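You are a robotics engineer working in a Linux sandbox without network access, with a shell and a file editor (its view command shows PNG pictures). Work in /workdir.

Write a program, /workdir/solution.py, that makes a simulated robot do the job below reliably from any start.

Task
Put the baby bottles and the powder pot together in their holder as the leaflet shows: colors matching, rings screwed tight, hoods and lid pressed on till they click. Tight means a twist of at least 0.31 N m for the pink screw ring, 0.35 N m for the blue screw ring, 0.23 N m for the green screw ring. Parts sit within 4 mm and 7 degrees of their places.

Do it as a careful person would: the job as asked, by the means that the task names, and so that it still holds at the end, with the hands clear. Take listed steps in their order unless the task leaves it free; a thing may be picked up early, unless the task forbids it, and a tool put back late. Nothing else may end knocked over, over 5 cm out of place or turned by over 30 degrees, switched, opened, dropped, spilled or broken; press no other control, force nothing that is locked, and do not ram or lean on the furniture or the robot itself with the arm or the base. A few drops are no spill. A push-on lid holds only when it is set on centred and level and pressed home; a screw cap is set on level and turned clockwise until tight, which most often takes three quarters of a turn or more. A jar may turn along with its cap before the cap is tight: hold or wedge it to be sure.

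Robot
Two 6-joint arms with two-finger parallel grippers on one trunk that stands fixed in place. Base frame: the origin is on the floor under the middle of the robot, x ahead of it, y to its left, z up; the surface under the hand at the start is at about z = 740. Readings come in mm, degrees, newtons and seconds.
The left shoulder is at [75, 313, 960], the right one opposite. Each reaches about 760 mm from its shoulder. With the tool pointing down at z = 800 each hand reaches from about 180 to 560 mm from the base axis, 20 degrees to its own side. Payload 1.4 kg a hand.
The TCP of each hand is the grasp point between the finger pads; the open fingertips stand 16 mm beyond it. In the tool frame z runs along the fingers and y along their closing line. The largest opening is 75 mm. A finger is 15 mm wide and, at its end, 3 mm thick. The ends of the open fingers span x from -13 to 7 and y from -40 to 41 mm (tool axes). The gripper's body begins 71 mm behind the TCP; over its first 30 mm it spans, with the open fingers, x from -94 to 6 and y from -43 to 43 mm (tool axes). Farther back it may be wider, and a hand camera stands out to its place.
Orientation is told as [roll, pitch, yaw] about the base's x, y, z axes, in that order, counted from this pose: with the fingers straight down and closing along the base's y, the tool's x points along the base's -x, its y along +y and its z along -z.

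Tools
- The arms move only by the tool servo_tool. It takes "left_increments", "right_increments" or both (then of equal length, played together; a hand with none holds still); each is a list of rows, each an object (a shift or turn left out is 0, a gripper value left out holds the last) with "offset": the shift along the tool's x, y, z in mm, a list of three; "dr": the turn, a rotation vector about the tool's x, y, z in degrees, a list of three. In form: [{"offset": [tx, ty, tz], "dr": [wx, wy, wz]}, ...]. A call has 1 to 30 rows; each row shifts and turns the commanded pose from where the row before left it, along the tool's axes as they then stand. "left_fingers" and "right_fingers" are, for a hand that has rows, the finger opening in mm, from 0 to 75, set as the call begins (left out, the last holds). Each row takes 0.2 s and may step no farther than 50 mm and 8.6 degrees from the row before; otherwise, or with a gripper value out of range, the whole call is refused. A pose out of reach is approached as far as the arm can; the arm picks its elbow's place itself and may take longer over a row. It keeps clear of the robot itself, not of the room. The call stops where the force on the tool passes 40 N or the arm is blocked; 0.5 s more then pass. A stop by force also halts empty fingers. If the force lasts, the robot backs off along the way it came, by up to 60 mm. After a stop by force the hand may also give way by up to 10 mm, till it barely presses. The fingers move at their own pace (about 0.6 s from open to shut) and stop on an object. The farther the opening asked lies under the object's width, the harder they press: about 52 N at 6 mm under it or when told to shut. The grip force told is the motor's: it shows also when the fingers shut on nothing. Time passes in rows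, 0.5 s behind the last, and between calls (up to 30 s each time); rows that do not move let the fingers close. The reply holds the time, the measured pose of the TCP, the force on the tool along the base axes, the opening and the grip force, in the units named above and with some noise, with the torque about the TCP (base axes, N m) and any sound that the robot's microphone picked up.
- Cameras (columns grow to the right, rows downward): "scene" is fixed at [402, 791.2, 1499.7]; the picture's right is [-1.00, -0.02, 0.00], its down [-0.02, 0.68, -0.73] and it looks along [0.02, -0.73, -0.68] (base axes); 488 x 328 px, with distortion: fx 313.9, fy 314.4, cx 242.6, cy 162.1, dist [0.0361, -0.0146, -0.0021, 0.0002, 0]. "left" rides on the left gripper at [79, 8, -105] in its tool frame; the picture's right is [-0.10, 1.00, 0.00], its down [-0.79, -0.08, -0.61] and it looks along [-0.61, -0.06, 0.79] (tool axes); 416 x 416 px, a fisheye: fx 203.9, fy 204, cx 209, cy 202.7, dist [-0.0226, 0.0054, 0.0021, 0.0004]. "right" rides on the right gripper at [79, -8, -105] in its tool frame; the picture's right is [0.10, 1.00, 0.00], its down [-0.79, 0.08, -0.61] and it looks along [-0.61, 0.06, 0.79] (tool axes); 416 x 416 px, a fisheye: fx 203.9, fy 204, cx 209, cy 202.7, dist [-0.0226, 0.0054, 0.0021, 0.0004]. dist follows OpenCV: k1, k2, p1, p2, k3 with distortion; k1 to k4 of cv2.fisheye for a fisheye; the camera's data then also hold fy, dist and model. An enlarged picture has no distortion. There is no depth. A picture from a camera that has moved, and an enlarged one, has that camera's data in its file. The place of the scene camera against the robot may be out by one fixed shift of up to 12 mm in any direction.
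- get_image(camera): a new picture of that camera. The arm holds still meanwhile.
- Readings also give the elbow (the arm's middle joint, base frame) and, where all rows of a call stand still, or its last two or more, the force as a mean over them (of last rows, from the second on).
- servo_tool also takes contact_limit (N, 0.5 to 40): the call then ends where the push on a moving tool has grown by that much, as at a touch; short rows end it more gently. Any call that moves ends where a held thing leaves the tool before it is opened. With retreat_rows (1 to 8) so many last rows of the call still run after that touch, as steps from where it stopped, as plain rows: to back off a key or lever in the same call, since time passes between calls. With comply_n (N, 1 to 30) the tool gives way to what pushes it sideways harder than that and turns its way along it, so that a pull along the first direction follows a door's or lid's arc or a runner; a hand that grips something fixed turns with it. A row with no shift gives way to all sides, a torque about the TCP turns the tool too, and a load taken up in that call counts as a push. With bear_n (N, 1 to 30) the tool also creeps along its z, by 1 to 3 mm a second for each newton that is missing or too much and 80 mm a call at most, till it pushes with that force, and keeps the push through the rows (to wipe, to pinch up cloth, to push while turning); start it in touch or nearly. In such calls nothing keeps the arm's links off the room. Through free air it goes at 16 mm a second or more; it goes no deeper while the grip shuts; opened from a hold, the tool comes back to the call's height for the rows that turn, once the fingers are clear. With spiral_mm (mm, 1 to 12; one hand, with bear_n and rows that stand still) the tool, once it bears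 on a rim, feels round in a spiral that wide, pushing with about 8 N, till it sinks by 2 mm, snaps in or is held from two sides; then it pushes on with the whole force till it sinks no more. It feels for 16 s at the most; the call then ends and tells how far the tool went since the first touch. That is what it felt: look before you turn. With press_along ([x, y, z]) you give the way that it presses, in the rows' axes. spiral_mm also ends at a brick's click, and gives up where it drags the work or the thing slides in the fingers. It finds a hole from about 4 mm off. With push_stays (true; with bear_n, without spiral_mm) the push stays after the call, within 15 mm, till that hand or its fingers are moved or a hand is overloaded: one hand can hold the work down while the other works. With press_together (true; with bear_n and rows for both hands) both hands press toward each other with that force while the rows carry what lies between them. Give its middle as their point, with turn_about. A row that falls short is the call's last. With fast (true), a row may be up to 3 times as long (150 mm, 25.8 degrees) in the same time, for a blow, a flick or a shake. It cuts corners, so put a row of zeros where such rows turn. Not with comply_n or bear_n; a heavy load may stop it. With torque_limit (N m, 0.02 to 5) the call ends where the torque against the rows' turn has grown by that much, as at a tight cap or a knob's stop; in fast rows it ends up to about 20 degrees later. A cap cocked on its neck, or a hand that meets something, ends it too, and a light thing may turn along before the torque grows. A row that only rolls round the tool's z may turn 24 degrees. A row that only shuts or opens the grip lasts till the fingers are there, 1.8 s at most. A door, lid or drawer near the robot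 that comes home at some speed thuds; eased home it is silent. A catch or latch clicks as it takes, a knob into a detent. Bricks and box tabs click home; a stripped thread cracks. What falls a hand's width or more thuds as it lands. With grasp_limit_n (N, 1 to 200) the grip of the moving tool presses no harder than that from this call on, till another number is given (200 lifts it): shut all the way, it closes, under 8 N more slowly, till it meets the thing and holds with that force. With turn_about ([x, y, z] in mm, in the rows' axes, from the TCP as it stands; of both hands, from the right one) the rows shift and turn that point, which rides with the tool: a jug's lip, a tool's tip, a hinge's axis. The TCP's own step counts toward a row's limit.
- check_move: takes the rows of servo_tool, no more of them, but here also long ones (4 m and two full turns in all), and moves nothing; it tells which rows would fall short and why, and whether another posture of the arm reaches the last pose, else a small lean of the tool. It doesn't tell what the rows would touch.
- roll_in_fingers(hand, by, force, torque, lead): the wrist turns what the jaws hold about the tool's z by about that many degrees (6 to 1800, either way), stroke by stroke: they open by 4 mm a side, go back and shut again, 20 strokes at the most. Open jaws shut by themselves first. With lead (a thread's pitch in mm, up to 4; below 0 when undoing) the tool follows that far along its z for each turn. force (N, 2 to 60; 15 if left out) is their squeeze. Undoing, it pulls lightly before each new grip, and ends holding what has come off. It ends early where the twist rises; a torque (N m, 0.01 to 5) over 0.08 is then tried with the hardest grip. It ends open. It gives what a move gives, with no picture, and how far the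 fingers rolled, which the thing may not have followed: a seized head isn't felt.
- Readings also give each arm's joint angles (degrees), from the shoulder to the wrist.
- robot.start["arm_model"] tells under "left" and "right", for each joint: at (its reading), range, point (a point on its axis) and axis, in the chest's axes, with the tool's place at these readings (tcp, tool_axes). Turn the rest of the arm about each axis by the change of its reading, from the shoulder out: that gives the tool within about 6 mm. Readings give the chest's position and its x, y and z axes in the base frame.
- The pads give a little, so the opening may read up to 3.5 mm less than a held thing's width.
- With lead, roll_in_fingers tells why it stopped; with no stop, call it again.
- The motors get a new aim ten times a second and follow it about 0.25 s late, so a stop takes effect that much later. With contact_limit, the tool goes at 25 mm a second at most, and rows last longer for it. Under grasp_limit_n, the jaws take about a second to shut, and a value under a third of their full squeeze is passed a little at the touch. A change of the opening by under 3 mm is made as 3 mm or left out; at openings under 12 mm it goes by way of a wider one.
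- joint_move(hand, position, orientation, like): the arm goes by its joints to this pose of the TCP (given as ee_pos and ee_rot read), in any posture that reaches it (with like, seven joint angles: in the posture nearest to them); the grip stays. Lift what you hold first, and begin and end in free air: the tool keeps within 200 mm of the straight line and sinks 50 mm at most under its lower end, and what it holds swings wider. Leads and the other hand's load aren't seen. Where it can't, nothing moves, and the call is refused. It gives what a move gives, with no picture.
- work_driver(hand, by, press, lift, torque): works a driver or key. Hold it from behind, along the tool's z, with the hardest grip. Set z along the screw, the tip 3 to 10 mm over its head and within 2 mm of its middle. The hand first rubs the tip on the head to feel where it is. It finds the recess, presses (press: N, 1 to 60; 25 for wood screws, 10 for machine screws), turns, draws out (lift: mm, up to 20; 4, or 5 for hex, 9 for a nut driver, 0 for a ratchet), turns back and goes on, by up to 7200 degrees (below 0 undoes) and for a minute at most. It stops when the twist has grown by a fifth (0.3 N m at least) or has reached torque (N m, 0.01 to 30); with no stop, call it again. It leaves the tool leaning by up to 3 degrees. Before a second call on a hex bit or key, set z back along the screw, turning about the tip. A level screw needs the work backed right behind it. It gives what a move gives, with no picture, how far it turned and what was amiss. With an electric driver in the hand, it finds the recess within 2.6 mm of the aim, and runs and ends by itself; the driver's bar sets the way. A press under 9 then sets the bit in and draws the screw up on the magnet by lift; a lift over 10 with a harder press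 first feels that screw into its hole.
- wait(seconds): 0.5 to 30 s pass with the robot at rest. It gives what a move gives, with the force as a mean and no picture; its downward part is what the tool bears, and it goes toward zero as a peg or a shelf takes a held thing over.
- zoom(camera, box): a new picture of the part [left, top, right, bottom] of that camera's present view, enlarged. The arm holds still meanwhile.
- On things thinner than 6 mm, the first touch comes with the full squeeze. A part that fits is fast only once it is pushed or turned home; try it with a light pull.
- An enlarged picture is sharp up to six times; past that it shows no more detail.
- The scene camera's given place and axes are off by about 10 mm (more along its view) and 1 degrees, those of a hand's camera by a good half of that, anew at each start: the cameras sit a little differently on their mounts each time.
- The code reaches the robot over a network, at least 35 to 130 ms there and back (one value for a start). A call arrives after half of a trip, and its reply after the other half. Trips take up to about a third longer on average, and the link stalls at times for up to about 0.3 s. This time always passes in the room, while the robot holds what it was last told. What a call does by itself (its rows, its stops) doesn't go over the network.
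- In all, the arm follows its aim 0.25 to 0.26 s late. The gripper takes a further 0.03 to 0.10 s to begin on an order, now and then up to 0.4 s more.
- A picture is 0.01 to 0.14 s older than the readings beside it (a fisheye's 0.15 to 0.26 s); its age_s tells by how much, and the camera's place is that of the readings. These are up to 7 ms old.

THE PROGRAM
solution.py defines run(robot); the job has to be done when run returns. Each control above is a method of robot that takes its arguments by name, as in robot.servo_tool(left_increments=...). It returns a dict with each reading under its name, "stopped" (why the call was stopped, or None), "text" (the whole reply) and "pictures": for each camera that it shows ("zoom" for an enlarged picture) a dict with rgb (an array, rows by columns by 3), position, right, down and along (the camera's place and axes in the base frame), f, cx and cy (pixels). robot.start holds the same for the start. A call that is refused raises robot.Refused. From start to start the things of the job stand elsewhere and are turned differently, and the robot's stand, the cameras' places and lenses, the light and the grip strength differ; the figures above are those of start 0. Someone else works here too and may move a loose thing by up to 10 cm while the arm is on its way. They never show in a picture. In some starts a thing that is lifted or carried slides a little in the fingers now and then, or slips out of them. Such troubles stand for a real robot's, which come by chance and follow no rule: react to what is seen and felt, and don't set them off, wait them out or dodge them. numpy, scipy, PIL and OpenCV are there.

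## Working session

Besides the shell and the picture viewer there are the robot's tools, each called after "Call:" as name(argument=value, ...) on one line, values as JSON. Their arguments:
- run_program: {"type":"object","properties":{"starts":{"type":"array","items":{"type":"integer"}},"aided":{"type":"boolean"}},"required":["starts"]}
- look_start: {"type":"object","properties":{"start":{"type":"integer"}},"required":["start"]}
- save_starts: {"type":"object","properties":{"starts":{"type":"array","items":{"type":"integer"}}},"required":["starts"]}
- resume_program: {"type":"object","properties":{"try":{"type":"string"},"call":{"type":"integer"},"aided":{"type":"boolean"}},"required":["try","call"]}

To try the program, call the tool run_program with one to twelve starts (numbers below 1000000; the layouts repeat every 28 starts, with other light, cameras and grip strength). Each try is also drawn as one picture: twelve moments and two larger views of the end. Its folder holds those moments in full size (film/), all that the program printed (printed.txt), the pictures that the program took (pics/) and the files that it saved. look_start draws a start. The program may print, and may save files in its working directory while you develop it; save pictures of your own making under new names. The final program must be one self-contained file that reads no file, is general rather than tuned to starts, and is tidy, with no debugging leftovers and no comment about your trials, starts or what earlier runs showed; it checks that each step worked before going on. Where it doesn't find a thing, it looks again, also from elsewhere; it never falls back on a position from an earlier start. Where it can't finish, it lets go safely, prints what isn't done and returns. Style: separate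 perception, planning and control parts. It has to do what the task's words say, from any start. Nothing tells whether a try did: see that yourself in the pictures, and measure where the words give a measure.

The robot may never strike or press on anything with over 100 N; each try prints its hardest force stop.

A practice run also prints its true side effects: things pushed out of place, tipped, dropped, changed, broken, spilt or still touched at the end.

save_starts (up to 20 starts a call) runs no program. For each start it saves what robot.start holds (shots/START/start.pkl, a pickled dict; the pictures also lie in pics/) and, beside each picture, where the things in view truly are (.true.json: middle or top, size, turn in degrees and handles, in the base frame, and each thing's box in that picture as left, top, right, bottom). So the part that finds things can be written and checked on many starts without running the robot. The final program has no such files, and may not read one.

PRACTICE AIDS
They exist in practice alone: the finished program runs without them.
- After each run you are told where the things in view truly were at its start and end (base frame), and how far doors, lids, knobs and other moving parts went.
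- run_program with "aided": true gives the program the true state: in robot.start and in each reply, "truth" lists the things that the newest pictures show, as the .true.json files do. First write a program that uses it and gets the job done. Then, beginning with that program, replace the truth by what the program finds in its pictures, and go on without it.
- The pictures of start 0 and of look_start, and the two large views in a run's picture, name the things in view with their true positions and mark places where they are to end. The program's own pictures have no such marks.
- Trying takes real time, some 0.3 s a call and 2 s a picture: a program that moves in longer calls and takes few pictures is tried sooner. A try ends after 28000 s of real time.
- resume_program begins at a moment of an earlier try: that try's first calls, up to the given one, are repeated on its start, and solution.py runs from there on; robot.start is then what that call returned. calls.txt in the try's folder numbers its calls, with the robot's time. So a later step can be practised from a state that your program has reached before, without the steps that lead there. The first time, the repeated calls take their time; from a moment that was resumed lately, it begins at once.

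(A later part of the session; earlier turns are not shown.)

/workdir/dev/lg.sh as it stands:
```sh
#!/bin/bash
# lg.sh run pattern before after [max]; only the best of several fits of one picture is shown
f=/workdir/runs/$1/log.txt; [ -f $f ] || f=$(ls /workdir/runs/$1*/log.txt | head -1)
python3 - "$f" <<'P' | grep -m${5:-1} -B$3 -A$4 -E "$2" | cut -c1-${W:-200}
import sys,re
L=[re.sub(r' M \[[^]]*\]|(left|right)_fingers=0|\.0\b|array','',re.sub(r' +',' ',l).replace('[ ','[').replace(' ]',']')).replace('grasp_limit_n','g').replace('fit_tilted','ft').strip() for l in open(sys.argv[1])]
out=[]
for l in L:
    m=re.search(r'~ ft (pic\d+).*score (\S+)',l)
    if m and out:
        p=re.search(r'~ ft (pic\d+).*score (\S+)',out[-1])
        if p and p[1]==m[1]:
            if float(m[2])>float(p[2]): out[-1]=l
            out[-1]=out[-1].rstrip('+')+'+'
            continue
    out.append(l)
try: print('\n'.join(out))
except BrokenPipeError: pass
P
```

Call:
run_program(starts=[156,263,124,115,116,117,119,132], aided=true)

```text
start 156: the program ran to its end; ended at 1503 s after 900 calls; force stops 0; side effects: none; picture: runs/068_start156/film.png
truly, at the start (base frame, mm): bottle holder middle [534.0, -80.0, 757.0], turned -90.0 degrees; pink baby bottle middle [380.0, -58.0, 796.0], turned -110.0 degrees; vent tube middle [324.0, -417.0, 752.0], turned -157.0 degrees; rubber teat middle [513.0, -472.0, 758.0], turned -149.0 degrees; blue baby bottle middle [466.0, 290.0, 796.0], turned -177.0 degrees; vent tube middle [597.0, -311.0, 800.0], turned 91.0 degrees; rubber teat middle [381.0, -188.0, 758.0], turned 62.0 degrees; green baby bottle middle [674.0, 238.0, 796.0], turned 66.0 degrees; vent tube middle [352.0, -362.0, 752.0], turned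 54.0 degrees; rubber teat middle [399.0, -434.0, 758.0], turned -132.0 degrees; milk powder pot middle [419.0, 193.0, 770.0], turned 57.0 degrees; pink screw ring middle [504.0, -336.0, 751.0], turned -143.0 degrees; pink bottle hood middle [544.0, 377.0, 762.0], turned 90.0 degrees; blue screw ring middle [742.0, -351.0, 751.0], turned 175.0 degrees; blue bottle hood middle [436.0, 388.0, 762.0], turned -63.0 degrees; green screw ring middle [625.0, -74.0, 751.0], turned 110.0 degrees
truly, at the end (base frame, mm): bottle holder middle [414.0, -41.0, 757.0], turned -60.0 degrees; pink baby bottle middle [353.0, 63.0, 804.0], turned 12.0 degrees; blue baby bottle middle [395.0, -6.0, 804.0], turned -47.0 degrees; rubber teat middle [353.0, 64.0, 883.0], turned 150.0 degrees; green baby bottle middle [433.0, -75.0, 804.0], turned 59.0 degrees; milk powder pot middle [473.0, -144.0, 778.0], turned 28.0 degrees; pink screw ring middle [353.0, 63.0, 860.0], turned 105.0 degrees; pink bottle hood middle [353.0, 63.0, 885.0], turned 106.0 degrees; blue screw ring middle [395.0, -6.0, 860.0], turned 56.0 degrees; blue bottle hood middle [395.0, -6.0, 885.0], turned -64.0 degrees; green screw ring middle [433.0, -75.0, 860.0], turned -152.0 degrees; green bottle hood middle [433.0, -75.0, 885.0], turned -53.0 degrees; pot lid middle [473.0, -144.0, 807.0], turned -59.0 degrees; thumb nut middle [409.0, 550.0, 748.0], turned 180.0 degrees; thumb nut middle [409.0, 620.0, 748.0], turned 180.0 degrees; cocoa spray button middle [569.0, 500.0, 952.0], slid to -0.0 (shut 0.0, open 4.0)
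truly, parts that move: cocoa spray button slides from 0 (shut) to 4 (open) mm: -0 at the start, -0 to -0 on the way, -0 at the end; cocoa spray collar turns from 0 (shut) to 35 (open) degrees: 0 at the start, 0 to 0 on the way, 0 at the end
All parts are in their places, tight and clicked.
time 1503 calls 900 cpu 137

start 263: the program ran to its end; ended at 1658 s after 951 calls; force stops 0; side effects: none; picture: runs/068_start263/film.png
truly, at the start (base frame, mm): bottle holder middle [566.0, 30.0, 757.0], turned -91.0 degrees; pink baby bottle middle [720.0, 413.0, 796.0], turned 9.0 degrees; vent tube middle [671.0, -362.0, 752.0], turned -117.0 degrees; rubber teat middle [424.0, -233.0, 758.0], turned -31.0 degrees; blue baby bottle middle [441.0, 161.0, 796.0], turned -152.0 degrees; vent tube middle [412.0, -403.0, 752.0], turned 109.0 degrees; rubber teat middle [414.0, -171.0, 758.0], turned 66.0 degrees; green baby bottle middle [672.0, 247.0, 796.0], turned 60.0 degrees; vent tube middle [471.0, -59.0, 752.0], turned 17.0 degrees; rubber teat middle [494.0, -405.0, 758.0], turned 123.0 degrees; milk powder pot middle [731.0, 114.0, 770.0], turned -175.0 degrees; pink screw ring middle [391.0, 64.0, 751.0], turned 150.0 degrees; pink bottle hood middle [443.0, 386.0, 762.0], turned 2.0 degrees; blue screw ring middle [781.0, -264.0, 751.0], turned 176.0 degrees; blue bottle hood middle [541.0, 301.0, 762.0], turned -42.0 degrees; green screw ring middle [517.0, -206.0, 751.0], turned 48.0 degrees
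truly, at the end (base frame, mm): bottle holder middle [407.0, -20.0, 757.0], turned -91.0 degrees; pink baby bottle middle [409.0, 98.0, 804.0], turned 11.0 degrees; rubber teat middle [409.0, 18.0, 883.0], turned -97.0 degrees; blue baby bottle middle [409.0, 19.0, 804.0], turned -164.0 degrees; green baby bottle middle [407.0, -60.0, 804.0], turned 96.0 degrees; milk powder pot middle [405.0, -141.0, 778.0], turned -177.0 degrees; pink screw ring middle [409.0, 98.0, 860.0], turned -78.0 degrees; pink bottle hood middle [409.0, 98.0, 885.0], turned 2.0 degrees; blue screw ring middle [409.0, 19.0, 860.0], turned -101.0 degrees; blue bottle hood middle [409.0, 19.0, 885.0], turned -57.0 degrees; green screw ring middle [407.0, -60.0, 860.0], turned -169.0 degrees; green bottle hood middle [407.0, -60.0, 885.0], turned -98.0 degrees; pot lid middle [405.0, -141.0, 807.0], turned 50.0 degrees; cocoa spray middle [619.0, 600.0, 835.0], turned -90.0 degrees; cross bar middle [529.0, 680.0, 750.0], turned -90.0 degrees
blue ring: the hand does not get to it
All parts are in their places, tight and clicked.
time 1658 calls 951 cpu 156

start 124: the program ran to its end; ended at 701 s after 390 calls; force stops 0; side effects: none; picture: runs/068_start124/film.png
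truly, at the start (base frame, mm): bottle holder middle [564.0, -160.0, 757.0], turned 84.0 degrees; pink baby bottle middle [563.0, 102.0, 796.0], turned -119.0 degrees; vent tube middle [405.0, -366.0, 752.0], turned 27.0 degrees; rubber teat middle [501.0, -434.0, 758.0], turned 115.0 degrees; blue baby bottle middle [429.0, -9.0, 796.0], turned 0.0 degrees; vent tube middle [630.0, -460.0, 756.0], turned 51.0 degrees; rubber teat middle [320.0, -540.0, 758.0], turned 15.0 degrees; green baby bottle middle [604.0, 280.0, 796.0], turned -110.0 degrees; vent tube middle [678.0, -389.0, 752.0], turned -157.0 degrees; rubber teat middle [463.0, -184.0, 758.0], turned 177.0 degrees; milk powder pot middle [472.0, 100.0, 770.0], turned -48.0 degrees; pink screw ring middle [306.0, -340.0, 751.0], turned -44.0 degrees; pink bottle hood middle [427.0, 215.0, 762.0], turned 136.0 degrees; blue screw ring middle [399.0, -110.0, 751.0], turned -48.0 degrees; blue bottle hood middle [356.0, 71.0, 762.0], turned -30.0 degrees; green screw ring middle [399.0, -489.0, 751.0], turned 124.0 degrees
truly, at the end (base frame, mm): bottle holder middle [347.0, -2.0, 757.0], turned 90.0 degrees; pink baby bottle middle [348.0, -123.0, 804.0], turned -147.0 degrees; vent tube middle [347.0, -43.0, 825.0], turned 82.0 degrees; rubber teat middle [501.0, -434.0, 758.0], turned 115.0 degrees; blue baby bottle middle [347.0, -43.0, 804.0], turned 0.0 degrees; vent tube middle [347.0, 37.0, 825.0], turned 79.0 degrees; rubber teat middle [320.0, -540.0, 758.0], turned 15.0 degrees; green baby bottle middle [347.0, 38.0, 804.0], turned -109.0 degrees; vent tube middle [811.0, -321.0, 752.0], turned -117.0 degrees; rubber teat middle [463.0, -184.0, 758.0], turned 177.0 degrees; milk powder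 pot middle [348.0, 118.0, 779.0], turned -58.0 degrees; pink screw ring middle [306.0, -340.0, 751.0], turned -44.0 degrees; pink bottle hood middle [427.0, 215.0, 762.0], turned 136.0 degrees; blue screw ring middle [438.0, -305.0, 751.0], turned -48.0 degrees; blue bottle hood middle [375.0, -238.0, 762.0], turned -29.0 degrees; green screw ring middle [399.0, -489.0, 751.0], turned 124.0 degrees
cream pot: it slipped out of the fingers
teal vent: the fingers did not get hold of it
teal vent: the fingers did not get hold of it
teal vent: the fingers did not get hold of it
teal vent: it is not where it was seen before
teal vent: there is no way to take it
teal vent: there is no way to take it
Not done: pink hood, yellow lid, green hood, blue hood, blue ring, amber teat, green ring, amber teat, pink ring, amber teat, teal vent
time 701 calls 390 cpu 154

start 115: the program ran to its end; ended at 1728 s after 1038 calls; force stops 0; side effects: none; picture: runs/068_start115/film.png
truly, at the start (base frame, mm): bottle holder middle [468.0, -47.0, 757.0], turned -90.0 degrees; pink baby bottle middle [393.0, 165.0, 796.0], turned 122.0 degrees; vent tube middle [567.0, -251.0, 752.0], turned -117.0 degrees; rubber teat middle [605.0, -86.0, 758.0], turned 21.0 degrees; blue baby bottle middle [399.0, 267.0, 796.0], turned -141.0 degrees; vent tube middle [616.0, 11.0, 752.0], turned -76.0 degrees; rubber teat middle [341.0, -29.0, 758.0], turned 72.0 degrees; green baby bottle middle [590.0, 386.0, 796.0], turned 150.0 degrees; vent tube middle [310.0, -401.0, 752.0], turned 135.0 degrees; rubber teat middle [299.0, -114.0, 758.0], turned 170.0 degrees; milk powder pot middle [557.0, 170.0, 770.0], turned 99.0 degrees; pink screw ring middle [324.0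, -258.0, 751.0], turned -10.0 degrees; pink bottle hood middle [370.0, 417.0, 762.0], turned -103.0 degrees; blue screw ring middle [740.0, -336.0, 751.0], turned 82.0 degrees; blue bottle hood middle [339.0, 56.0, 762.0], turned 17.0 degrees; green screw ring middle [442.0, -309.0, 751.0], turned -43.0 degrees
truly, at the end (base frame, mm): bottle holder middle [299.0, -1.0, 757.0], turned -90.0 degrees; pink baby bottle middle [298.0, 120.0, 804.0], turned -141.0 degrees; blue baby bottle middle [299.0, 39.0, 804.0], turned 7.0 degrees; rubber teat middle [298.0, 121.0, 883.0], turned 176.0 degrees; green baby bottle middle [300.0, -41.0, 804.0], turned -108.0 degrees; milk powder pot middle [300.0, -121.0, 778.0], turned 97.0 degrees; pink screw ring middle [298.0, 120.0, 860.0], turned -124.0 degrees; pink bottle hood middle [298.0, 120.0, 885.0], turned -104.0 degrees; blue screw ring middle [299.0, 39.0, 860.0], turned -8.0 degrees; blue bottle hood middle [299.0, 39.0, 885.0], turned 21.0 degrees; green screw ring middle [300.0, -41.0, 860.0], turned 179.0 degrees; green bottle hood middle [300.0, -41.0, 885.0], turned 101.0 degrees; pot lid middle [300.0, -121.0, 807.0], turned 51.0 degrees; cocoa spray button middle [519.0, 550.0, 952.0], slid to -0.0 (shut 0.0, open 4.0); cocoa spray collar middle [519.0, 550.0, 937.0], turned to 0.0 degrees (shut 0.0, open 35.0); thumb nut middle [359.0, 600.0, 748.0], turned 180.0 degrees
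truly, parts that move: cocoa spray button slides from 0 (shut) to 4 (open) mm: -0 at the start, -0 to -0 on the way, -0 at the end; cocoa spray collar turns from 0 (shut) to 35 (open) degrees: 0 at the start, 0 to 0 on the way, 0 at the end
green bottle: it is not where it was seen before
yellow lid: it does not go into its place
All parts are in their places, tight and clicked.
time 1728 calls 1038 cpu 165

start 116: the program ran to its end; ended at 1526 s after 897 calls; force stops 0; side effects: none; picture: runs/068_start116/film.png
truly, at the start (base frame, mm): bottle holder middle [477.0, -186.0, 757.0], turned -91.0 degrees; pink baby bottle middle [608.0, 154.0, 796.0], turned -29.0 degrees; vent tube middle [564.0, -143.0, 752.0], turned 174.0 degrees; rubber teat middle [379.0, -110.0, 758.0], turned -137.0 degrees; blue baby bottle middle [638.0, -23.0, 796.0], turned -93.0 degrees; vent tube middle [394.0, -298.0, 752.0], turned -165.0 degrees; rubber teat middle [370.0, -428.0, 758.0], turned 66.0 degrees; green baby bottle middle [610.0, -211.0, 796.0], turned -175.0 degrees; vent tube middle [642.0, -580.0, 752.0], turned -95.0 degrees; rubber teat middle [370.0, -345.0, 758.0], turned -73.0 degrees; milk powder pot middle [333.0, -9.0, 770.0], turned 114.0 degrees; pink screw ring middle [623.0, -392.0, 751.0], turned -37.0 degrees; pink bottle hood middle [477.0, 99.0, 762.0], turned 62.0 degrees; blue screw ring middle [366.0, -532.0, 751.0], turned -170.0 degrees; blue bottle hood middle [540.0, 236.0, 762.0], turned 172.0 degrees; green screw ring middle [305.0, -274.0, 751.0], turned 86.0 degrees
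truly, at the end (base frame, mm): bottle holder middle [304.0, -20.0, 757.0], turned -90.0 degrees; pink baby bottle middle [303.0, 102.0, 804.0], turned 42.0 degrees; blue baby bottle middle [304.0, 21.0, 804.0], turned 135.0 degrees; green baby bottle middle [304.0, -60.0, 804.0], turned -113.0 degrees; rubber teat middle [304.0, 21.0, 883.0], turned 76.0 degrees; milk powder pot middle [303.0, -139.0, 778.0], turned 114.0 degrees; pink screw ring middle [303.0, 102.0, 860.0], turned 151.0 degrees; pink bottle hood middle [303.0, 102.0, 885.0], turned 61.0 degrees; blue screw ring middle [304.0, 21.0, 860.0], turned 95.0 degrees; blue bottle hood middle [304.0, 21.0, 885.0], turned 171.0 degrees; green screw ring middle [304.0, -60.0, 860.0], turned -100.0 degrees; green bottle hood middle [304.0, -60.0, 885.0], turned 136.0 degrees; pot lid middle [375.0, -186.0, 746.0], turned -27.0 degrees; thumb nut middle [359.0, 450.0, 748.0], turned 180.0 degrees; cocoa spray button middle [519.0, 400.0, 952.0], slid to -0.0 (shut 0.0, open 4.0); cocoa spray collar middle [519.0, 400.0, 937.0], turned to 0.0 degrees (shut 0.0, open 35.0)
truly, parts that move: cocoa spray button slides from 0 (shut) to 4 (open) mm: -0 at the start, -0 to -0 on the way, -0 at the end; cocoa spray collar turns from 0 (shut) to 35 (open) degrees: 0 at the start, 0 to 0 on the way, 0 at the end
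yellow lid: the left arm was stopped
yellow lid: the yellow lid is not where it was seen before
yellow lid: there is no way to take it
yellow lid: there is no way to take it
yellow lid: there is no way to take it
Not done: yellow lid
time 1526 calls 897 cpu 140

start 117: the program ran to its end; ended at 1423 s after 854 calls; force stops 0; side effects: none; picture: runs/068_start117/film.png
truly, at the start (base frame, mm): bottle holder middle [511.0, -120.0, 757.0], turned -177.0 degrees; pink baby bottle middle [519.0, 4.0, 796.0], turned -1.0 degrees; vent tube middle [349.0, -209.0, 752.0], turned 58.0 degrees; rubber teat middle [479.0, -347.0, 758.0], turned 172.0 degrees; blue baby bottle middle [520.0, 93.0, 796.0], turned -89.0 degrees; vent tube middle [549.0, -396.0, 752.0], turned -171.0 degrees; rubber teat middle [465.0, -479.0, 758.0], turned 12.0 degrees; green baby bottle middle [422.0, 8.0, 796.0], turned -7.0 degrees; vent tube middle [711.0, -237.0, 752.0], turned -124.0 degrees; rubber teat middle [388.0, -321.0, 758.0], turned -6.0 degrees; milk powder pot middle [593.0, 40.0, 770.0], turned -103.0 degrees; pink screw ring middle [564.0, -301.0, 751.0], turned 175.0 degrees; pink bottle hood middle [381.0, 130.0, 762.0], turned -149.0 degrees; blue screw ring middle [539.0, -490.0, 751.0], turned -24.0 degrees; blue bottle hood middle [580.0, 188.0, 762.0], turned -68.0 degrees; green screw ring middle [516.0, -226.0, 751.0], turned -85.0 degrees
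truly, at the end (base frame, mm): bottle holder middle [366.0, 22.0, 757.0], turned 90.0 degrees; pink baby bottle middle [366.0, -98.0, 804.0], turned 17.0 degrees; rubber teat middle [365.0, -16.0, 883.0], turned -43.0 degrees; blue baby bottle middle [365.0, -17.0, 804.0], turned 62.0 degrees; green baby bottle middle [367.0, 62.0, 804.0], turned 67.0 degrees; milk powder pot middle [367.0, 141.0, 778.0], turned -103.0 degrees; pink screw ring middle [366.0, -98.0, 860.0], turned -27.0 degrees; pink bottle hood middle [366.0, -98.0, 885.0], turned -115.0 degrees; blue screw ring middle [365.0, -17.0, 860.0], turned -62.0 degrees; blue bottle hood middle [365.0, -17.0, 885.0], turned -64.0 degrees; green screw ring middle [367.0, 62.0, 860.0], turned 129.0 degrees; green bottle hood middle [367.0, 62.0, 885.0], turned -46.0 degrees; pot lid middle [367.0, 141.0, 807.0], turned 117.0 degrees; thumb nut middle [409.0, 550.0, 748.0], turned 180.0 degrees; thumb nut middle [409.0, 620.0, 748.0], turned 180.0 degrees; cross bar middle [479.0, 580.0, 750.0], turned -90.0 degrees
truly, parts that move: cocoa spray button slides from 0 (shut) to 4 (open) mm: -0 at the start, -0 to -0 on the way, -0 at the end
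All parts are in their places, tight and clicked.
time 1423 calls 854 cpu 138

start 119: the program ran to its end; ended at 1660 s after 942 calls; force stops 0; side effects: none; picture: runs/068_start119/film.png
truly, at the start (base frame, mm): bottle holder middle [732.0, -46.0, 757.0], turned -104.0 degrees; pink baby bottle middle [585.0, -9.0, 796.0], turned 23.0 degrees; vent tube middle [542.0, -186.0, 752.0], turned -97.0 degrees; rubber teat middle [485.0, -372.0, 758.0], turned -41.0 degrees; blue baby bottle middle [536.0, 331.0, 796.0], turned 24.0 degrees; vent tube middle [800.0, -290.0, 752.0], turned -128.0 degrees; rubber teat middle [610.0, -385.0, 758.0], turned -98.0 degrees; green baby bottle middle [651.0, 272.0, 796.0], turned -148.0 degrees; vent tube middle [499.0, -287.0, 752.0], turned 39.0 degrees; rubber teat middle [616.0, -485.0, 758.0], turned 87.0 degrees; milk powder pot middle [532.0, 202.0, 770.0], turned -24.0 degrees; pink screw ring middle [463.0, -111.0, 751.0], turned -1.0 degrees; pink bottle hood middle [446.0, 265.0, 762.0], turned -79.0 degrees; blue screw ring middle [516.0, -475.0, 751.0], turned 115.0 degrees; blue bottle hood middle [499.0, -24.0, 762.0], turned -127.0 degrees; green screw ring middle [577.0, -288.0, 751.0], turned -63.0 degrees
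truly, at the end (base frame, mm): bottle holder middle [449.0, -180.0, 757.0], turned -91.0 degrees; pink baby bottle middle [452.0, -60.0, 804.0], turned 6.0 degrees; rubber teat middle [452.0, -60.0, 883.0], turned -61.0 degrees; blue baby bottle middle [451.0, -140.0, 804.0], turned 29.0 degrees; green baby bottle middle [449.0, -220.0, 804.0], turned -176.0 degrees; rubber teat middle [448.0, -221.0, 883.0], turned 138.0 degrees; milk powder pot middle [448.0, -299.0, 778.0], turned -25.0 degrees; pink screw ring middle [452.0, -60.0, 860.0], turned 145.0 degrees; pink bottle hood middle [452.0, -60.0, 885.0], turned -91.0 degrees; blue screw ring middle [451.0, -140.0, 860.0], turned -86.0 degrees; blue bottle hood middle [451.0, -140.0, 885.0], turned -116.0 degrees; green screw ring middle [449.0, -220.0, 860.0], turned 100.0 degrees; green bottle hood middle [449.0, -220.0, 885.0], turned -102.0 degrees; pot lid middle [448.0, -299.0, 807.0], turned 175.0 degrees
All parts are in their places, tight and clicked.
time 1660 calls 942 cpu 167

start 132: the program ran to its end; ended at 1514 s after 850 calls; force stops 0; side effects: none; picture: runs/068_start132/film.png
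truly, at the start (base frame, mm): bottle holder middle [393.0, -203.0, 757.0], turned -89.0 degrees; pink baby bottle middle [376.0, 174.0, 796.0], turned -142.0 degrees; vent tube middle [565.0, -282.0, 752.0], turned -114.0 degrees; rubber teat middle [244.0, -109.0, 758.0], turned 109.0 degrees; blue baby bottle middle [345.0, 17.0, 796.0], turned -98.0 degrees; vent tube middle [441.0, -524.0, 756.0], turned -123.0 degrees; rubber teat middle [390.0, -434.0, 758.0], turned 12.0 degrees; green baby bottle middle [290.0, 112.0, 796.0], turned -101.0 degrees; vent tube middle [565.0, -497.0, 752.0], turned -172.0 degrees; rubber teat middle [321.0, -573.0, 758.0], turned -122.0 degrees; milk powder pot middle [515.0, -174.0, 770.0], turned 19.0 degrees; pink screw ring middle [595.0, -592.0, 751.0], turned 151.0 degrees; pink bottle hood middle [523.0, 172.0, 762.0], turned -131.0 degrees; blue screw ring middle [308.0, -444.0, 751.0], turned 37.0 degrees; blue bottle hood middle [266.0, 12.0, 762.0], turned -115.0 degrees; green screw ring middle [273.0, -333.0, 751.0], turned 86.0 degrees
truly, at the end (base frame, mm): bottle holder middle [393.0, -203.0, 757.0], turned -89.0 degrees; pink baby bottle middle [390.0, -82.0, 804.0], turned -110.0 degrees; rubber teat middle [389.0, -83.0, 883.0], turned 155.0 degrees; blue baby bottle middle [393.0, -164.0, 804.0], turned -119.0 degrees; green baby bottle middle [395.0, -243.0, 804.0], turned -64.0 degrees; rubber teat middle [394.0, -244.0, 883.0], turned -89.0 degrees; milk powder pot middle [396.0, -323.0, 778.0], turned 19.0 degrees; pink screw ring middle [390.0, -82.0, 860.0], turned -49.0 degrees; pink bottle hood middle [390.0, -82.0, 885.0], turned -166.0 degrees; blue screw ring middle [393.0, -164.0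, 860.0], turned 173.0 degrees; blue bottle hood middle [393.0, -164.0, 885.0], turned -115.0 degrees; green screw ring middle [395.0, -243.0, 860.0], turned -128.0 degrees; green bottle hood middle [395.0, -243.0, 885.0], turned 10.0 degrees; pot lid middle [396.0, -323.0, 807.0], turned 60.0 degrees; thumb nut middle [309.0, 450.0, 748.0], turned -180.0 degrees; thumb nut middle [309.0, 520.0, 748.0], turned -180.0 degrees
truly, parts that move: cocoa spray button slides from 0 (shut) to 4 (open) mm: -0 at the start, -0 to -0 on the way, -0 at the end; cocoa spray collar turns from 0 (shut) to 35 (open) degrees: 0 at the start, 0 to 0 on the way, 0 at the end
teal vent: the green bottle is not where it was seen before
All parts are in their places, tight and clicked.
time 1514 calls 850 cpu 154
```

```bash
cd /workdir; W=200 dev/lg.sh 068_start124 MISHAP 9 2 5 2>/dev/null
```

```text
158.2 #90 . push r 0 T[346.9 -40.4 768.5] yaw 0 lean 34 F [-0.2, -0.3, -1.6] w 63.6
161.1 #92 === step, cpu 46
161.1 #92 take L Carry(left cream pot@[472.4 101.8 790.]/0 lean 10 -> seat [350. 120. 798.] lean 10 cost 1.3)
172.6 #97 ~ review pic33 moved ['pink hood [6. -8. 0.]']
172.6 #98 ~ judge pic34 Sight 0.88 cream pot@[472.8 102.9 790.]/0 d[0.5 1.1 0.] [milk powder pot [472, 100, 770] yaw -48 tilt 0 z[740, 801]]
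177.5 #100 centre [-0.6 -0.1 -1.3] -> [-0.6 -0.1 -1.3] 0
177.5 #100 DESC [0.6 0.1 1.3] q3 71 droop [0.2 0.1 0. -0.2 -0.1 0.1] calls 2 grace 0
179.9 #101 . l 6 g=40  T[472.2 103. 788.1] yaw 0 lean 10 F [0.65, 0.07, 2.06] w 51.2 gf 37
181.5 #102 . l 5 T[472.6 101.5 837.4] yaw 0 lean 10 F [2.6, -1.1, -1.2] w 30.2 gf 0 stopped in row 5 (left hand): the held thing left the tool; the comman
184.3 #105 MISHAP it slipped out of the fingers
184.3 #105 let_go
185.9 #106 === step, cpu 49
--
427.1 #264 ~ ft pic95 teal vent@[348.5 -40.5 862.8]/2 d[-0.5 -1. 0.4] score 0.94 [vent tube [347, -43, 825] yaw 82 tilt 0 z[775, 875]]
427.1 #264 === step, cpu 74
427.1 #264 take R Carry(right teal vent@[664.5 -350.4 756.8]/80 SPARE lean 0 -> rest [484. -83. 757.] lean -6 cost 5.5)
439.9 #268 ~ judge pic97 Sight 0.43 teal vent@[662.9 -351.4 758.7]/82 d[-1.6 -1. 1.9] [vent tube [678, -389, 752] yaw -157 tilt 81 z[720, 784]]
439.9 #268 ~ judge pic97 Sight 0.83 teal vent@[657.5 -339.3 764.5]/83 d[-5.4 12.1 5.8] [vent tube [678, -389, 752] yaw -157 tilt 81 z[720, 784]]
449.8 #274 centre [1.9 2. 3.9] -> [3.3 2.2 4.7] 1
454.3 #277 centre [2.2 1.6 1.5] -> [-1.3 -1.2 1.4] 2
454.3 #277 DESC [1.3 1.2 -1.4] q3 54 droop [0.1 -0.5 0.4 -0.1 -0.6 0.1] calls 9 grace 0
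457.1 #278 . r 6 g=22  T[655.1 -337.9 773.8] yaw 88 lean -2 F [1.27, -0.08, 0] w 26.9 gf 19.7
460 #280 MISHAP the fingers did not get hold of it
460 #280 let_go
461.8 #281 === step, cpu 82
461.8 #281 take R Carry(right teal vent@[664.5 -350.4 756.8]/80 SPARE lean 44 -> rest [551. -302. 757.] lean 44 cost 5.9)
475.8 #285 ~ judge pic99 Sight 0.75 teal vent@[654.3 -342.1 767.]/82 d[-10.2 8.2 10.2] [vent tube [678, -390, 752] yaw -149 tilt 81 z[719, 784]]
475.8 #285 ~ judge pic99 Sight 0.89 teal vent@[654.4 -342.6 766.9]/82 d[0.1 -0.4 -0.1] [vent tube [678, -390, 752] yaw -149 tilt 81 z[719, 784]]
482.5 #288 centre [2.3 3.1 0.2] -> [-0.4 0.1 0.5] 1
482.5 #288 DESC [0.4 -0.1 -0.5] q3 61 droop [0.1 -0.1 1. -0.6 0.1 -0.] calls 3 grace 0
485.3 #289 . r 6 g=22  T[650.6 -336.5 774.] yaw -68 lean 44 F [-0.3, -0.17, 0.14] w 25.7 gf 19.9
488.1 #291 MISHAP the fingers did not get hold of it
488.1 #291 let_go
489.7 #292 === step, cpu 90
489.7 #292 take R Carry(right teal vent@[664.5 -350.4 756.8]/80 SPARE lean 53 -> rest [551. -302. 757.] lean 54 cost 6.8)
499.6 #295 ~ review pic100 moved ['teal vent [-10. 3. 0.]']
499.6 #296 ~ judge pic101 Sight 0.96 teal vent@[653.5 -346.4 764.2]/82 d[-1.4 1.2 7.4] [vent tube [675, -391, 752] yaw -151 tilt 81 z[720, 783]]
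504.9 #298 centre [-0.4 0.9 -1.1] -> [-0.4 0.9 -1.1] 0
504.9 #298 DESC [0.4 -0.9 1.1] q3 72 droop [0.2 0.1 -0.3 -0.4 0.1 0.1] calls 2 grace 0
508.6 #299 . r 6 g=22  T[649.4 -339.7 770.4] yaw -71 lean 55 F [-1.95, -0.38, 0.66] w 0 gf 40.6
510.2 #300 MISHAP the fingers did not get hold of it
510.2 #300 let_go
511.8 #301 === step, cpu 98
511.8 #301 take R Carry(right teal vent@[653.5 -346.4 756.8]/82 lean -31 -> seat [350. 39. 862.] lean 50 cost 4.4)
519 #305 ~ judge pic103 Sight 0.00 teal vent@[653. -345.6 756.8]/82 d[-0.6 0.9 0.] [vent tube [630, -460, 756] yaw 51 tilt 88 z[737, 776]]
519 #305 ~ judge pic103 Sight 0.00 teal vent@[651.7 -345.3 756.1]/82 d[-1.3 0.3 -0.7] [vent tube [630, -460, 756] yaw 51 tilt 88 z[737, 776]]
519 #305 ~ judge pic103 Sight 0.00 teal vent@[653.2 -345.3 768.8]/82 d[0.7 0.9 0.5] [vent tube [630, -460, 756] yaw 51 tilt 88 z[737, 776]]
519 #305 ~ judge pic103 Sight 0.00 teal vent@[652.5 -346.6 780.]/82 d[0.5 0.3 0.3] [vent tube [630, -460, 756] yaw 51 tilt 88 z[737, 776]]
519 #305 ~ judge pic103 Sight 0.00 teal vent@[653.3 -345.1 744.6]/82 d[-0.2 -0.2 -0.8] [vent tube [630, -460, 756] yaw 51 tilt 88 z[737, 776]]
519 #305 MISHAP it is not where it was seen before
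519 #305 let_go
521.4 #306 === step, cpu 99
```

```bash
cd /workdir; grep -n "yellow lid" runs/068_start116/log.txt | cut -c1-200 | head -30
```

```text
719:1230.5 #707  take L Carry(left yellow lid@[571.3  60.2 746. ]/0 lean -7 -> seat [ 305. -139.  806.] lean -7 cost 2.2)
720:1236.8 #711    ~ judge pic186 Sight 0.97 yellow lid@[583.8  60.9 751.8]/0 d[12.5  0.6  5.8] [pot lid [570.0, 61.0, 746.0] yaw -73.0 tilt 0 z[740.0, 753.0]]
722:1243.1 #715    ~ judge pic187 Sight 0.94 yellow lid@[588.3  62.9 752.7]/0 d[4.5 2.  0.9] [pot lid [570.0, 61.0, 746.0] yaw -73.0 tilt 0 z[740.0, 753.0]]
728:1266.0 #725        ~ fit_tilted pic189 yellow lid@[ 260.6 -112.4  853.4]/2 d[-0.7 -0.6  0.4] score 0.82 [pot lid [260.0, -112.0, 850.0] yaw -82.0 tilt 2 z[843.0, 858.0]]
733:1268.0 #728      ~ fit_tilted pic191 yellow lid@[ 304.  -143.4  845. ]/1 d[0.1 0.  0.3] score 0.88 [pot lid [304.0, -144.0, 842.0] yaw -87.0 tilt 1 z[835.0, 849.0]]
736:1270.4 #730      ~ fit_tilted pic192 yellow lid@[ 302.7 -141.2  818.6]/1 d[-0.1 -0.1 -0.1] score 0.91 [pot lid [302.0, -140.0, 815.0] yaw -87.0 tilt 1 z[809.0, 822.0]]
759:1335.2 #775  press_home yellow lid@[ 305.1 -139.   806. ]/0
761:1347.3 #779    MISHAP the yellow lid is not where it was seen before
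806:1443.2 #841    ~ review pic242 moved ['yellow lid [ 2. -9.  0.]']
853:1498.0 #878      ~ review pic251 moved ['yellow lid [-2. 13.  0.]']
```

```bash
cd /workdir; sed -n 719,812p runs/068_start116/log.txt | cut -c1-210 | sed 's/  */ /g'
```

```text
1230.5 #707 take L Carry(left yellow lid@[571.3 60.2 746. ]/0 lean -7 -> seat [ 305. -139. 806.] lean -7 cost 2.2)
1236.8 #711 ~ judge pic186 Sight 0.97 yellow lid@[583.8 60.9 751.8]/0 d[12.5 0.6 5.8] [pot lid [570.0, 61.0, 746.0] yaw -73.0 tilt 0 z[740.0, 753.0]]
1243.1 #714 DESC [1.3 0. 0.4] q3 25 droop [-0. -0.1 0.2 -0.2 0. 0.1] calls 3 grace 0.0
1243.1 #715 ~ judge pic187 Sight 0.94 yellow lid@[588.3 62.9 752.7]/0 d[4.5 2. 0.9] [pot lid [570.0, 61.0, 746.0] yaw -73.0 tilt 0 z[740.0, 753.0]]
1259.3 #721 . l 6 grasp_limit_n=59 left_fingers=0.0 T[586.6 63.5 764.4] yaw -139 lean -8 F [2.18, -1.25, -0.31] M [0.01, 0.01, 0.01] w 51.2 gf 59.7 
1260.9 #722 take -> True 
1260.9 #722 seat L yellow well@[ 305.5 -138.9 768. ]/0
1260.9 #722 sight_seat L yellow well@[ 305.5 -138.9 768. ]/0
1266.0 #724 look_at_held L
1266.0 #725 ~ fit_tilted pic189 yellow lid@[ 260.6 -112.4 853.4]/2 d[-0.7 -0.6 0.4] score 0.82 [pot lid [260.0, -112.0, 850.0] yaw -82.0 tilt 2 z[843.0, 858.0]]
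1266.0 #725 look_at_held -> None inside [-2.4 -0. 17.2] axis [ 13. -0. -99.]
1266.0 #726 ~ fit_parts pic190 ['well', 'pot'] Fit q0.40 s0.93 d[-1.1 -1.9 -1.3]
1266.0 #726 sight_seat -> T[ 304.6 -142.7 816. ] yaw -154 lean -8 
1266.0 #726 lower_on L yellow well@[ 305.5 -140.7 768. ]/0 T[ 304.6 -142.7 816. ] yaw -154 lean -8 0.00
1268.0 #728 ~ fit_tilted pic191 yellow lid@[ 304. -143.4 845. ]/1 d[0.1 0. 0.3] score 0.88 [pot lid [304.0, -144.0, 842.0] yaw -87.0 tilt 1 z[835.0, 849.0]]
1268.0 #728 ~ fit_parts pic191 ['well', 'pot'] Fit q0.61 s0.62 d[-1.2 2.5 0.4]
1268.0 #728 GATE pic191 lid prior [304.4, -142.61, 798.68] d [-1.2 2.5 0.4]
1270.4 #730 ~ fit_tilted pic192 yellow lid@[ 302.7 -141.2 818.6]/1 d[-0.1 -0.1 -0.1] score 0.91 [pot lid [302.0, -140.0, 815.0] yaw -87.0 tilt 1 z[809.0, 822.0]]
1270.4 #730 ~ fit_parts pic192 ['well', 'pot'] Fit q0.55 s0.61 d[ 0.7 -1.3 1.6]
1270.4 #730 GATE pic192 lid prior [303.21, -140.08, 798.68] d [ 0.7 -1.3 1.6]
1273.9 #732 centre [ 1.1 -0.2 -12.3] -> [ 0.5 -1.5 -11.8] 2
1277.5 #734 . push l 5 T[ 304.5 -139.9 821. ] yaw -154 lean -8 F [0.7, -2.4, 9.6] w 51.2 
1277.5 #734 is_down True
1277.5 #734 lowered [0.8 1.4 3.6]
1277.5 #734 is_down True
1277.5 #734 lowered [0.8 1.4 3.6]
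1277.5 #734 lower_on -> ([ 303.9 -141.4 800.3], True) 
1277.5 #734 press L [-2.3 0.1 17. ] 0
1278.5 #735 . push l 11 T[ 304.1 -140.9 822. ] yaw -154 lean -8 F [0.2, -2.2, 12.6] w 51.2 
1279.3 #736 . push l 17 T[ 305.2 -141.5 824. ] yaw -154 lean -9 F [-0.2, -2.0, 12.3] w 51.2 
1280.1 #737 . push l 22 T[ 305.9 -142.2 825.8] yaw -154 lean -9 F [0.7, -2.0, 11.2] w 51.2 
1280.9 #738 . push l 27 T[ 306.7 -142.9 827.6] yaw -154 lean -9 F [1.4, -1.3, 11.8] w 51.2 
1281.7 #739 . push l 32 T[ 307.5 -143.7 829.5] yaw -154 lean -9 F [0.3, -2.2, 13.1] w 51.2 
1283.5 #740 . push l 0 T[ 319.2 -175.5 917.2] yaw -154 lean -16 F [0.3, -2.4, 0.4] w 51.2 
1283.5 #740 press -> False 
1286.7 #742 SHORT {'left': array([ 5.3, -16.4, 14.2, -13.4, 10.8, -2.9])} {'left': array([ 78. , 33.4, 55.3, 55.4, 117.2, -87.7])}
1286.7 #742 MISHAP the left arm was stopped
1286.7 #742 let_go
1286.7 #742 === step, cpu 120
1286.7 #742 look_round
1335.2 #775 press_home yellow lid@[ 305.1 -139. 806. ]/0
1347.3 #779 ~ fit_parts pic214 ['lid'] Fit q0.04 s0.91 d[-1. -3. -1.7]
1347.3 #779 MISHAP the yellow lid is not where it was seen before
1347.3 #779 let_go
1349.5 #780 === step, cpu 124
1349.5 #780 look_round
1391.3 #813 let_go
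1391.3 #813 === step, cpu 131
1391.3 #813 let_go
1391.3 #813 === step, cpu 133
1391.3 #813 let_go
1391.3 #813 === step, cpu 135
1391.3 #813 take L Carry(left green hood@[343.2 354.4 770. ]/0 lean 5 -> seat [305. -59. 893.] lean 5 cost 0.3)
1409.7 #819 ~ judge pic236 Sight 0.85 green hood@[347.7 357.7 772.3]/0 d[0.2 0.3 2.3] [green bottle hood [346.0, 355.0, 762.0] yaw 135.0 tilt 0 z[740.0, 785.0]]
1414.0 #821 centre [0.1 1.3 0.6] -> [0.1 1.3 0.6] 0
1414.0 #821 DESC [-0.1 -1.3 -0.6] q3 127 droop [-0. 0. 0.1 -0.2 0. 0.1] calls 2 grace 0.0
1416.5 #822 . l 6 grasp_limit_n=40 left_fingers=0.0 T[346.8 357.1 771.7] yaw 9 lean 5 F [-0.44, -0.3, 1.53] M [0.05, -0.05, 0.03] w 45.1 gf 33.8 
1418.1 #823 take -> True 
1418.1 #823 seat L green well@[305.4 -58.9 768. ]/0
1418.1 #823 sight_seat L green well@[305.4 -58.9 768. ]/0
1422.3 #825 look_at_held L
1422.3 #826 ~ fit_tilted pic238 green hood@[350. -31.8 956.8]/3 d[-1.7 -0.1 0.3] score 0.94 [green bottle hood [351.0, -33.0, 945.0] yaw 135.0 tilt 0 z[922.0, 968.0]]
1422.3 #826 look_at_held -> None inside [ 2.1 0.1 29. ] axis [ -5. 1. -100.]
1422.3 #827 ~ fit_parts pic239 ['feeder'] Fit q0.65 s1.00 d[0.9 0. 1.9]
1422.3 #827 ~ overlap feeder 0.80
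1422.3 #827 sight_seat -> T[306. -59.4 893.5] yaw 10 lean 3 
1422.3 #827 lower_on L green well@[304.4 -59.4 768. ]/0 T[306. -59.4 893.5] yaw 10 lean 3 0.00
1424.7 #829 ~ fit_tilted pic240 green hood@[307.2 -57.6 951. ]/0 d[ 0.1 -0. -0. ] score 0.90 [green bottle hood [307.0, -58.0, 938.0] yaw 136.0 tilt 2 z[915.0, 962.0]]
1424.7 #829 ~ fit_parts pic240 ['feeder'] Fit q0.67 s0.77 d[-0.3 -0.7 1.8]
1424.7 #829 GATE pic240 hood prior [305.25, -59.35, 864.52] d [-0.3 -0.7 1.8]
1427.4 #831 ~ fit_tilted pic241 green hood@[307. -59.3 907.2]/0 d[ 0.2 -0. -0.2] score 0.86 [green bottle hood [306.0, -61.0, 895.0] yaw 136.0 tilt 2 z[871.0, 919.0]]
1427.4 #831 ~ fit_parts pic241 ['feeder'] Fit q0.76 s0.61 d[0.8 0.6 1.8]
1427.4 #831 GATE pic241 hood prior [305.0, -60.04, 864.52] d [0.8 0.6 1.8]
1429.2 #832 centre [ -1.4 -0.2 -10.9] -> [ 0.1 0.2 -11.4] 1
1432.8 #834 . push l 5 T[305.8 -60.3 897.2] yaw 10 lean 3 F [0.6, 0.3, 6.1] w 50.4 
1432.8 #834 is_down True
1432.8 #834 lowered [-0.4 -0.8 1.6]
1432.8 #834 is_down True
1432.8 #834 lowered [-0.4 -0.8 1.6]
1432.8 #834 lower_on -> ([305.8 -59.5 866.4], True) 
1432.8 #834 press L [ 1.7 -0. 29.2] 0
1434.6 #835 . l 6 T[306.7 -60.8 896.9] yaw 10 lean 3 F [-0.52, -0.12, 13.47] M [-0.01, -0.27, 0.01] w 50.4 gf 38.0 snap 
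1434.6 #835 . push l 11 T[306.7 -60.8 896.9] yaw 10 lean 3 F [0.3, 0.3, 13.6] w 50.4 snap 
1436.4 #836 . push l 0 T[306.6 -60.2 896.4] yaw 10 lean 3 F [-1.7, 2.6, 0.1] w 50.4 
1436.4 #836 press -> True 
1439.2 #838 === step, cpu 137
1439.2 #838 take L Carry(left pink hood@[478.6 98.3 770. ]/0 lean 0 -> seat [304. 101. 893.] lean 0 cost 0.1)
1443.2 #841 ~ review pic242 moved ['yellow lid [ 2. -9. 0.]']
1443.2 #842 ~ judge pic243 Sight 0.92 pink hood@[482.5 99.9 772.1]/0 d[3.9 1.6 2.1] [pink bottle hood [477.0, 99.0, 762.0] yaw 62.0 tilt 0 z[740.0, 785.0]]
1449.6 #845 centre [ 1.2 -1.5 0.9] -> [-2.4 2.7 -1.2] 1
1452.4 #847 centre [-2.5 1.4 1. ] -> [ 1.1 -0. 1.5] 1
1452.4 #847 DESC [-1.1 0. -1.5] q3 57 droop [-0.1 0.4 -0.9 0.2 0. -0.2] calls 5 grace 0.0
1455.2 #848 . l 6 grasp_limit_n=40 left_fingers=0.0 T[480.9 100.3 772.6] yaw -30 lean -1 F [-1.03, 0.39, 0.11] M [-0.02, -0.03, -0.03] w 45.4 gf 34.4 
1456.8 #849 take -> True 
```

View /workdir/runs/068_start116/film.png

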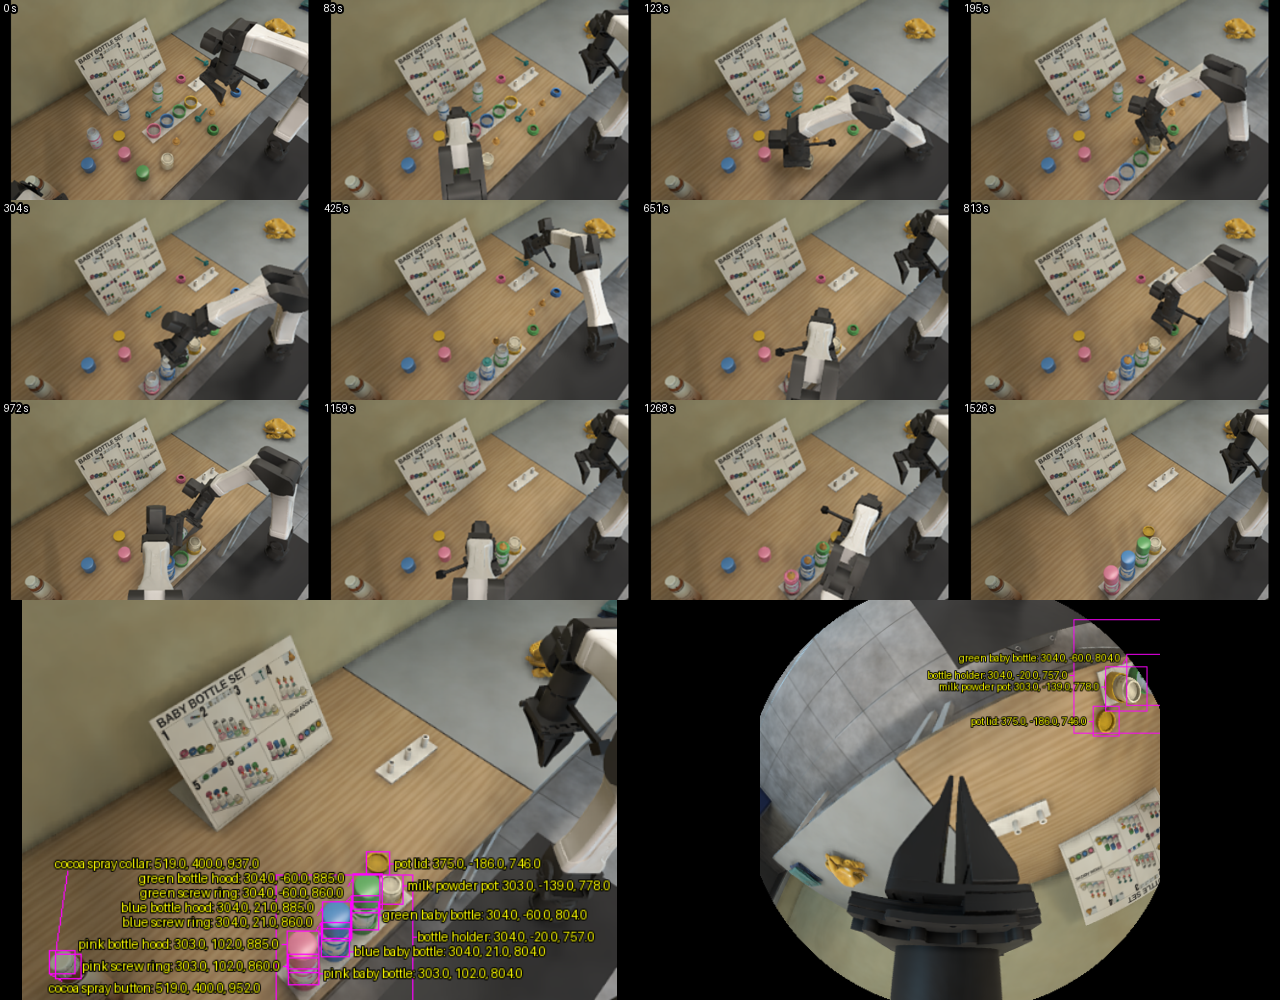

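```bash
cd /workdir; cat dev/jj.py; python3 dev/jj.py 068_start116 729 742
```

```text
import sys, numpy as np
np.set_printoptions(precision=1, suppress=True, linewidth=250)
run, a, b = sys.argv[1], int(sys.argv[2]), int(sys.argv[3])
for l in open(f'/workdir/runs/{run}/joints.txt'):
    w = l.split()
    if a <= int(w[0]) <= b:
        v = np.array(w[5:], float).reshape(-1, 6)
        q0, aim0, sl, q, aim, way, droop, trail = v
        print(w[0], w[1][0], w[2], w[3], 'idle' if w[4] == '1' else 'eff', 'q', q, 'dq', q - q0, 'aim-q', aim - q, 'way', way.astype(int), 'droop', droop[1:4], 'trail', trail[1:4])
729 l move 8 idle q [ 70.4  59.5  50.   67.   96.4 -83. ] dq [ 0.1 -0.3  6.5 -6.1 -0.2  0.1] aim-q [-0.1  0.2  1.7 -1.3 -0.5 -0.1] way [ 0  1  1 -1 -1  0] droop [-0.3  0.5 -0.3] trail [0.9 0.4 0.5]
731 l centre 5 idle q [ 70.3  59.1  50.8  66.   96.8 -83. ] dq [-0.  -0.4  0.8 -1.   0.5 -0. ] aim-q [-0.1 -0.3  0.4 -0.4  0.2 -0.1] way [ 0  0  0 -1  1  0] droop [-0.7  1.2 -0.7] trail [0.8 0.5 0.5]
732 l centre 5 idle q [ 70.3  59.   50.9  66.6  96.7 -83. ] dq [-0.1 -0.   0.1  0.6 -0.1 -0.1] aim-q [ 0.  -0.2  0.3  0.3 -0.1 -0. ] way [0 0 0 1 0 0] droop [-0.7  1.2 -0.7] trail [0.8 0.5 0.5]
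733 l move 6 idle q [ 70.5  59.1  52.7  64.4  97.2 -82.9] dq [ 0.3  0.1  1.8 -2.2  0.5  0.1] aim-q [-0.   0.7  1.5 -1.3 -0.6 -0.1] way [ 1  1  1 -1  0  0] droop [-0.7  1.2 -0.7] trail [0.8 0.5 0.5]
734 l exert 6 eff q [ 70.6  58.7  53.4  63.6  97.1 -82.9] dq [ 0.  -0.3  0.7 -0.7 -0.1  0. ] aim-q [-0.   2.9  1.8 -0.2 -2.5  0. ] way [ 1  1  1 -1  0  0] droop [-0.6  1.1 -0.7] trail [0.9 0.5 0.6]
735 l exert 6 eff q [ 70.7  58.6  53.4  63.5  97.2 -82.9] dq [ 0.1 -0.1  0.  -0.1  0.2  0. ] aim-q [-0.1  5.3  3.1  0.4 -5.   0.1] way [ 1  1  1 -1  0  0] droop [-0.6  1.1 -0.7] trail [0.9 0.5 0.6]
736 l exert 6 eff q [ 70.6  58.4  53.3  63.5  97.5 -83. ] dq [-0.1 -0.2 -0.1 -0.   0.2 -0. ] aim-q [-0.1  7.8  4.4  1.  -7.6  0.3] way [ 1  1  1 -1  0  0] droop [-0.6  1.1 -0.7] trail [0.9 0.5 0.6]
737 l exert 6 eff q [ 70.6  58.3  53.2  63.4  97.6 -83. ] dq [ 0.  -0.2 -0.1 -0.   0.2 -0. ] aim-q [-0.1  9.8  5.5  1.5 -9.8  0.5] way [ 1  1  1 -1  0  0] droop [-0.6  1.1 -0.7] trail [0.9 0.5 0.6]
738 l exert 6 eff q [ 70.6  58.1  53.1  63.4  97.8 -83. ] dq [ 0.  -0.1 -0.1 -0.1  0.2 -0. ] aim-q [ -0.1  11.9   6.7   2.1 -12.    0.6] way [ 1  1  1 -1  0  0] droop [-0.6  1.1 -0.7] trail [0.9 0.5 0.6]
739 l exert 6 eff q [ 70.7  58.   53.   63.3  98.  -83. ] dq [ 0.  -0.1 -0.1 -0.1  0.2 -0. ] aim-q [ -0.1  13.9   7.8   2.7 -14.3   0.8] way [ 1  1  1 -1  0  0] droop [-0.6  1.1 -0.7] trail [0.9 0.5 0.6]
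740 l exert 6 idle q [ 72.9  47.9  56.1  55.8 106.5 -84.8] dq [  2.3 -10.1   3.1  -7.5   8.5  -1.8] aim-q [-2.4 11.8 -2.   6.3 -9.6  1.6] way [ 1  1  1 -1  0  0] droop [-0.6  1.1 -0.7] trail [0.9 0.5 0.6]
741 l hold 2 idle q [ 72.9  47.9  56.1  55.8 106.5 -84.8] dq [0. 0. 0. 0. 0. 0.] aim-q [-2.4 11.8 -2.   6.3 -9.6  1.6] way [ 1  1  1 -1  0  0] droop [-0.6  1.1 -0.7] trail [0.9 0.5 0.6]
742 l move 7 idle q [ 78.   33.4  55.3  55.4 117.2 -87.7] dq [  5.  -14.5  -0.8  -0.4  10.7  -2.9] aim-q [ -5.5  16.8 -13.5  13.2 -10.9   2.8] way [-1  1 -1  1  0  0] droop [-0.6  1.1 -0.7] trail [0.9 0.5 0.6]
```

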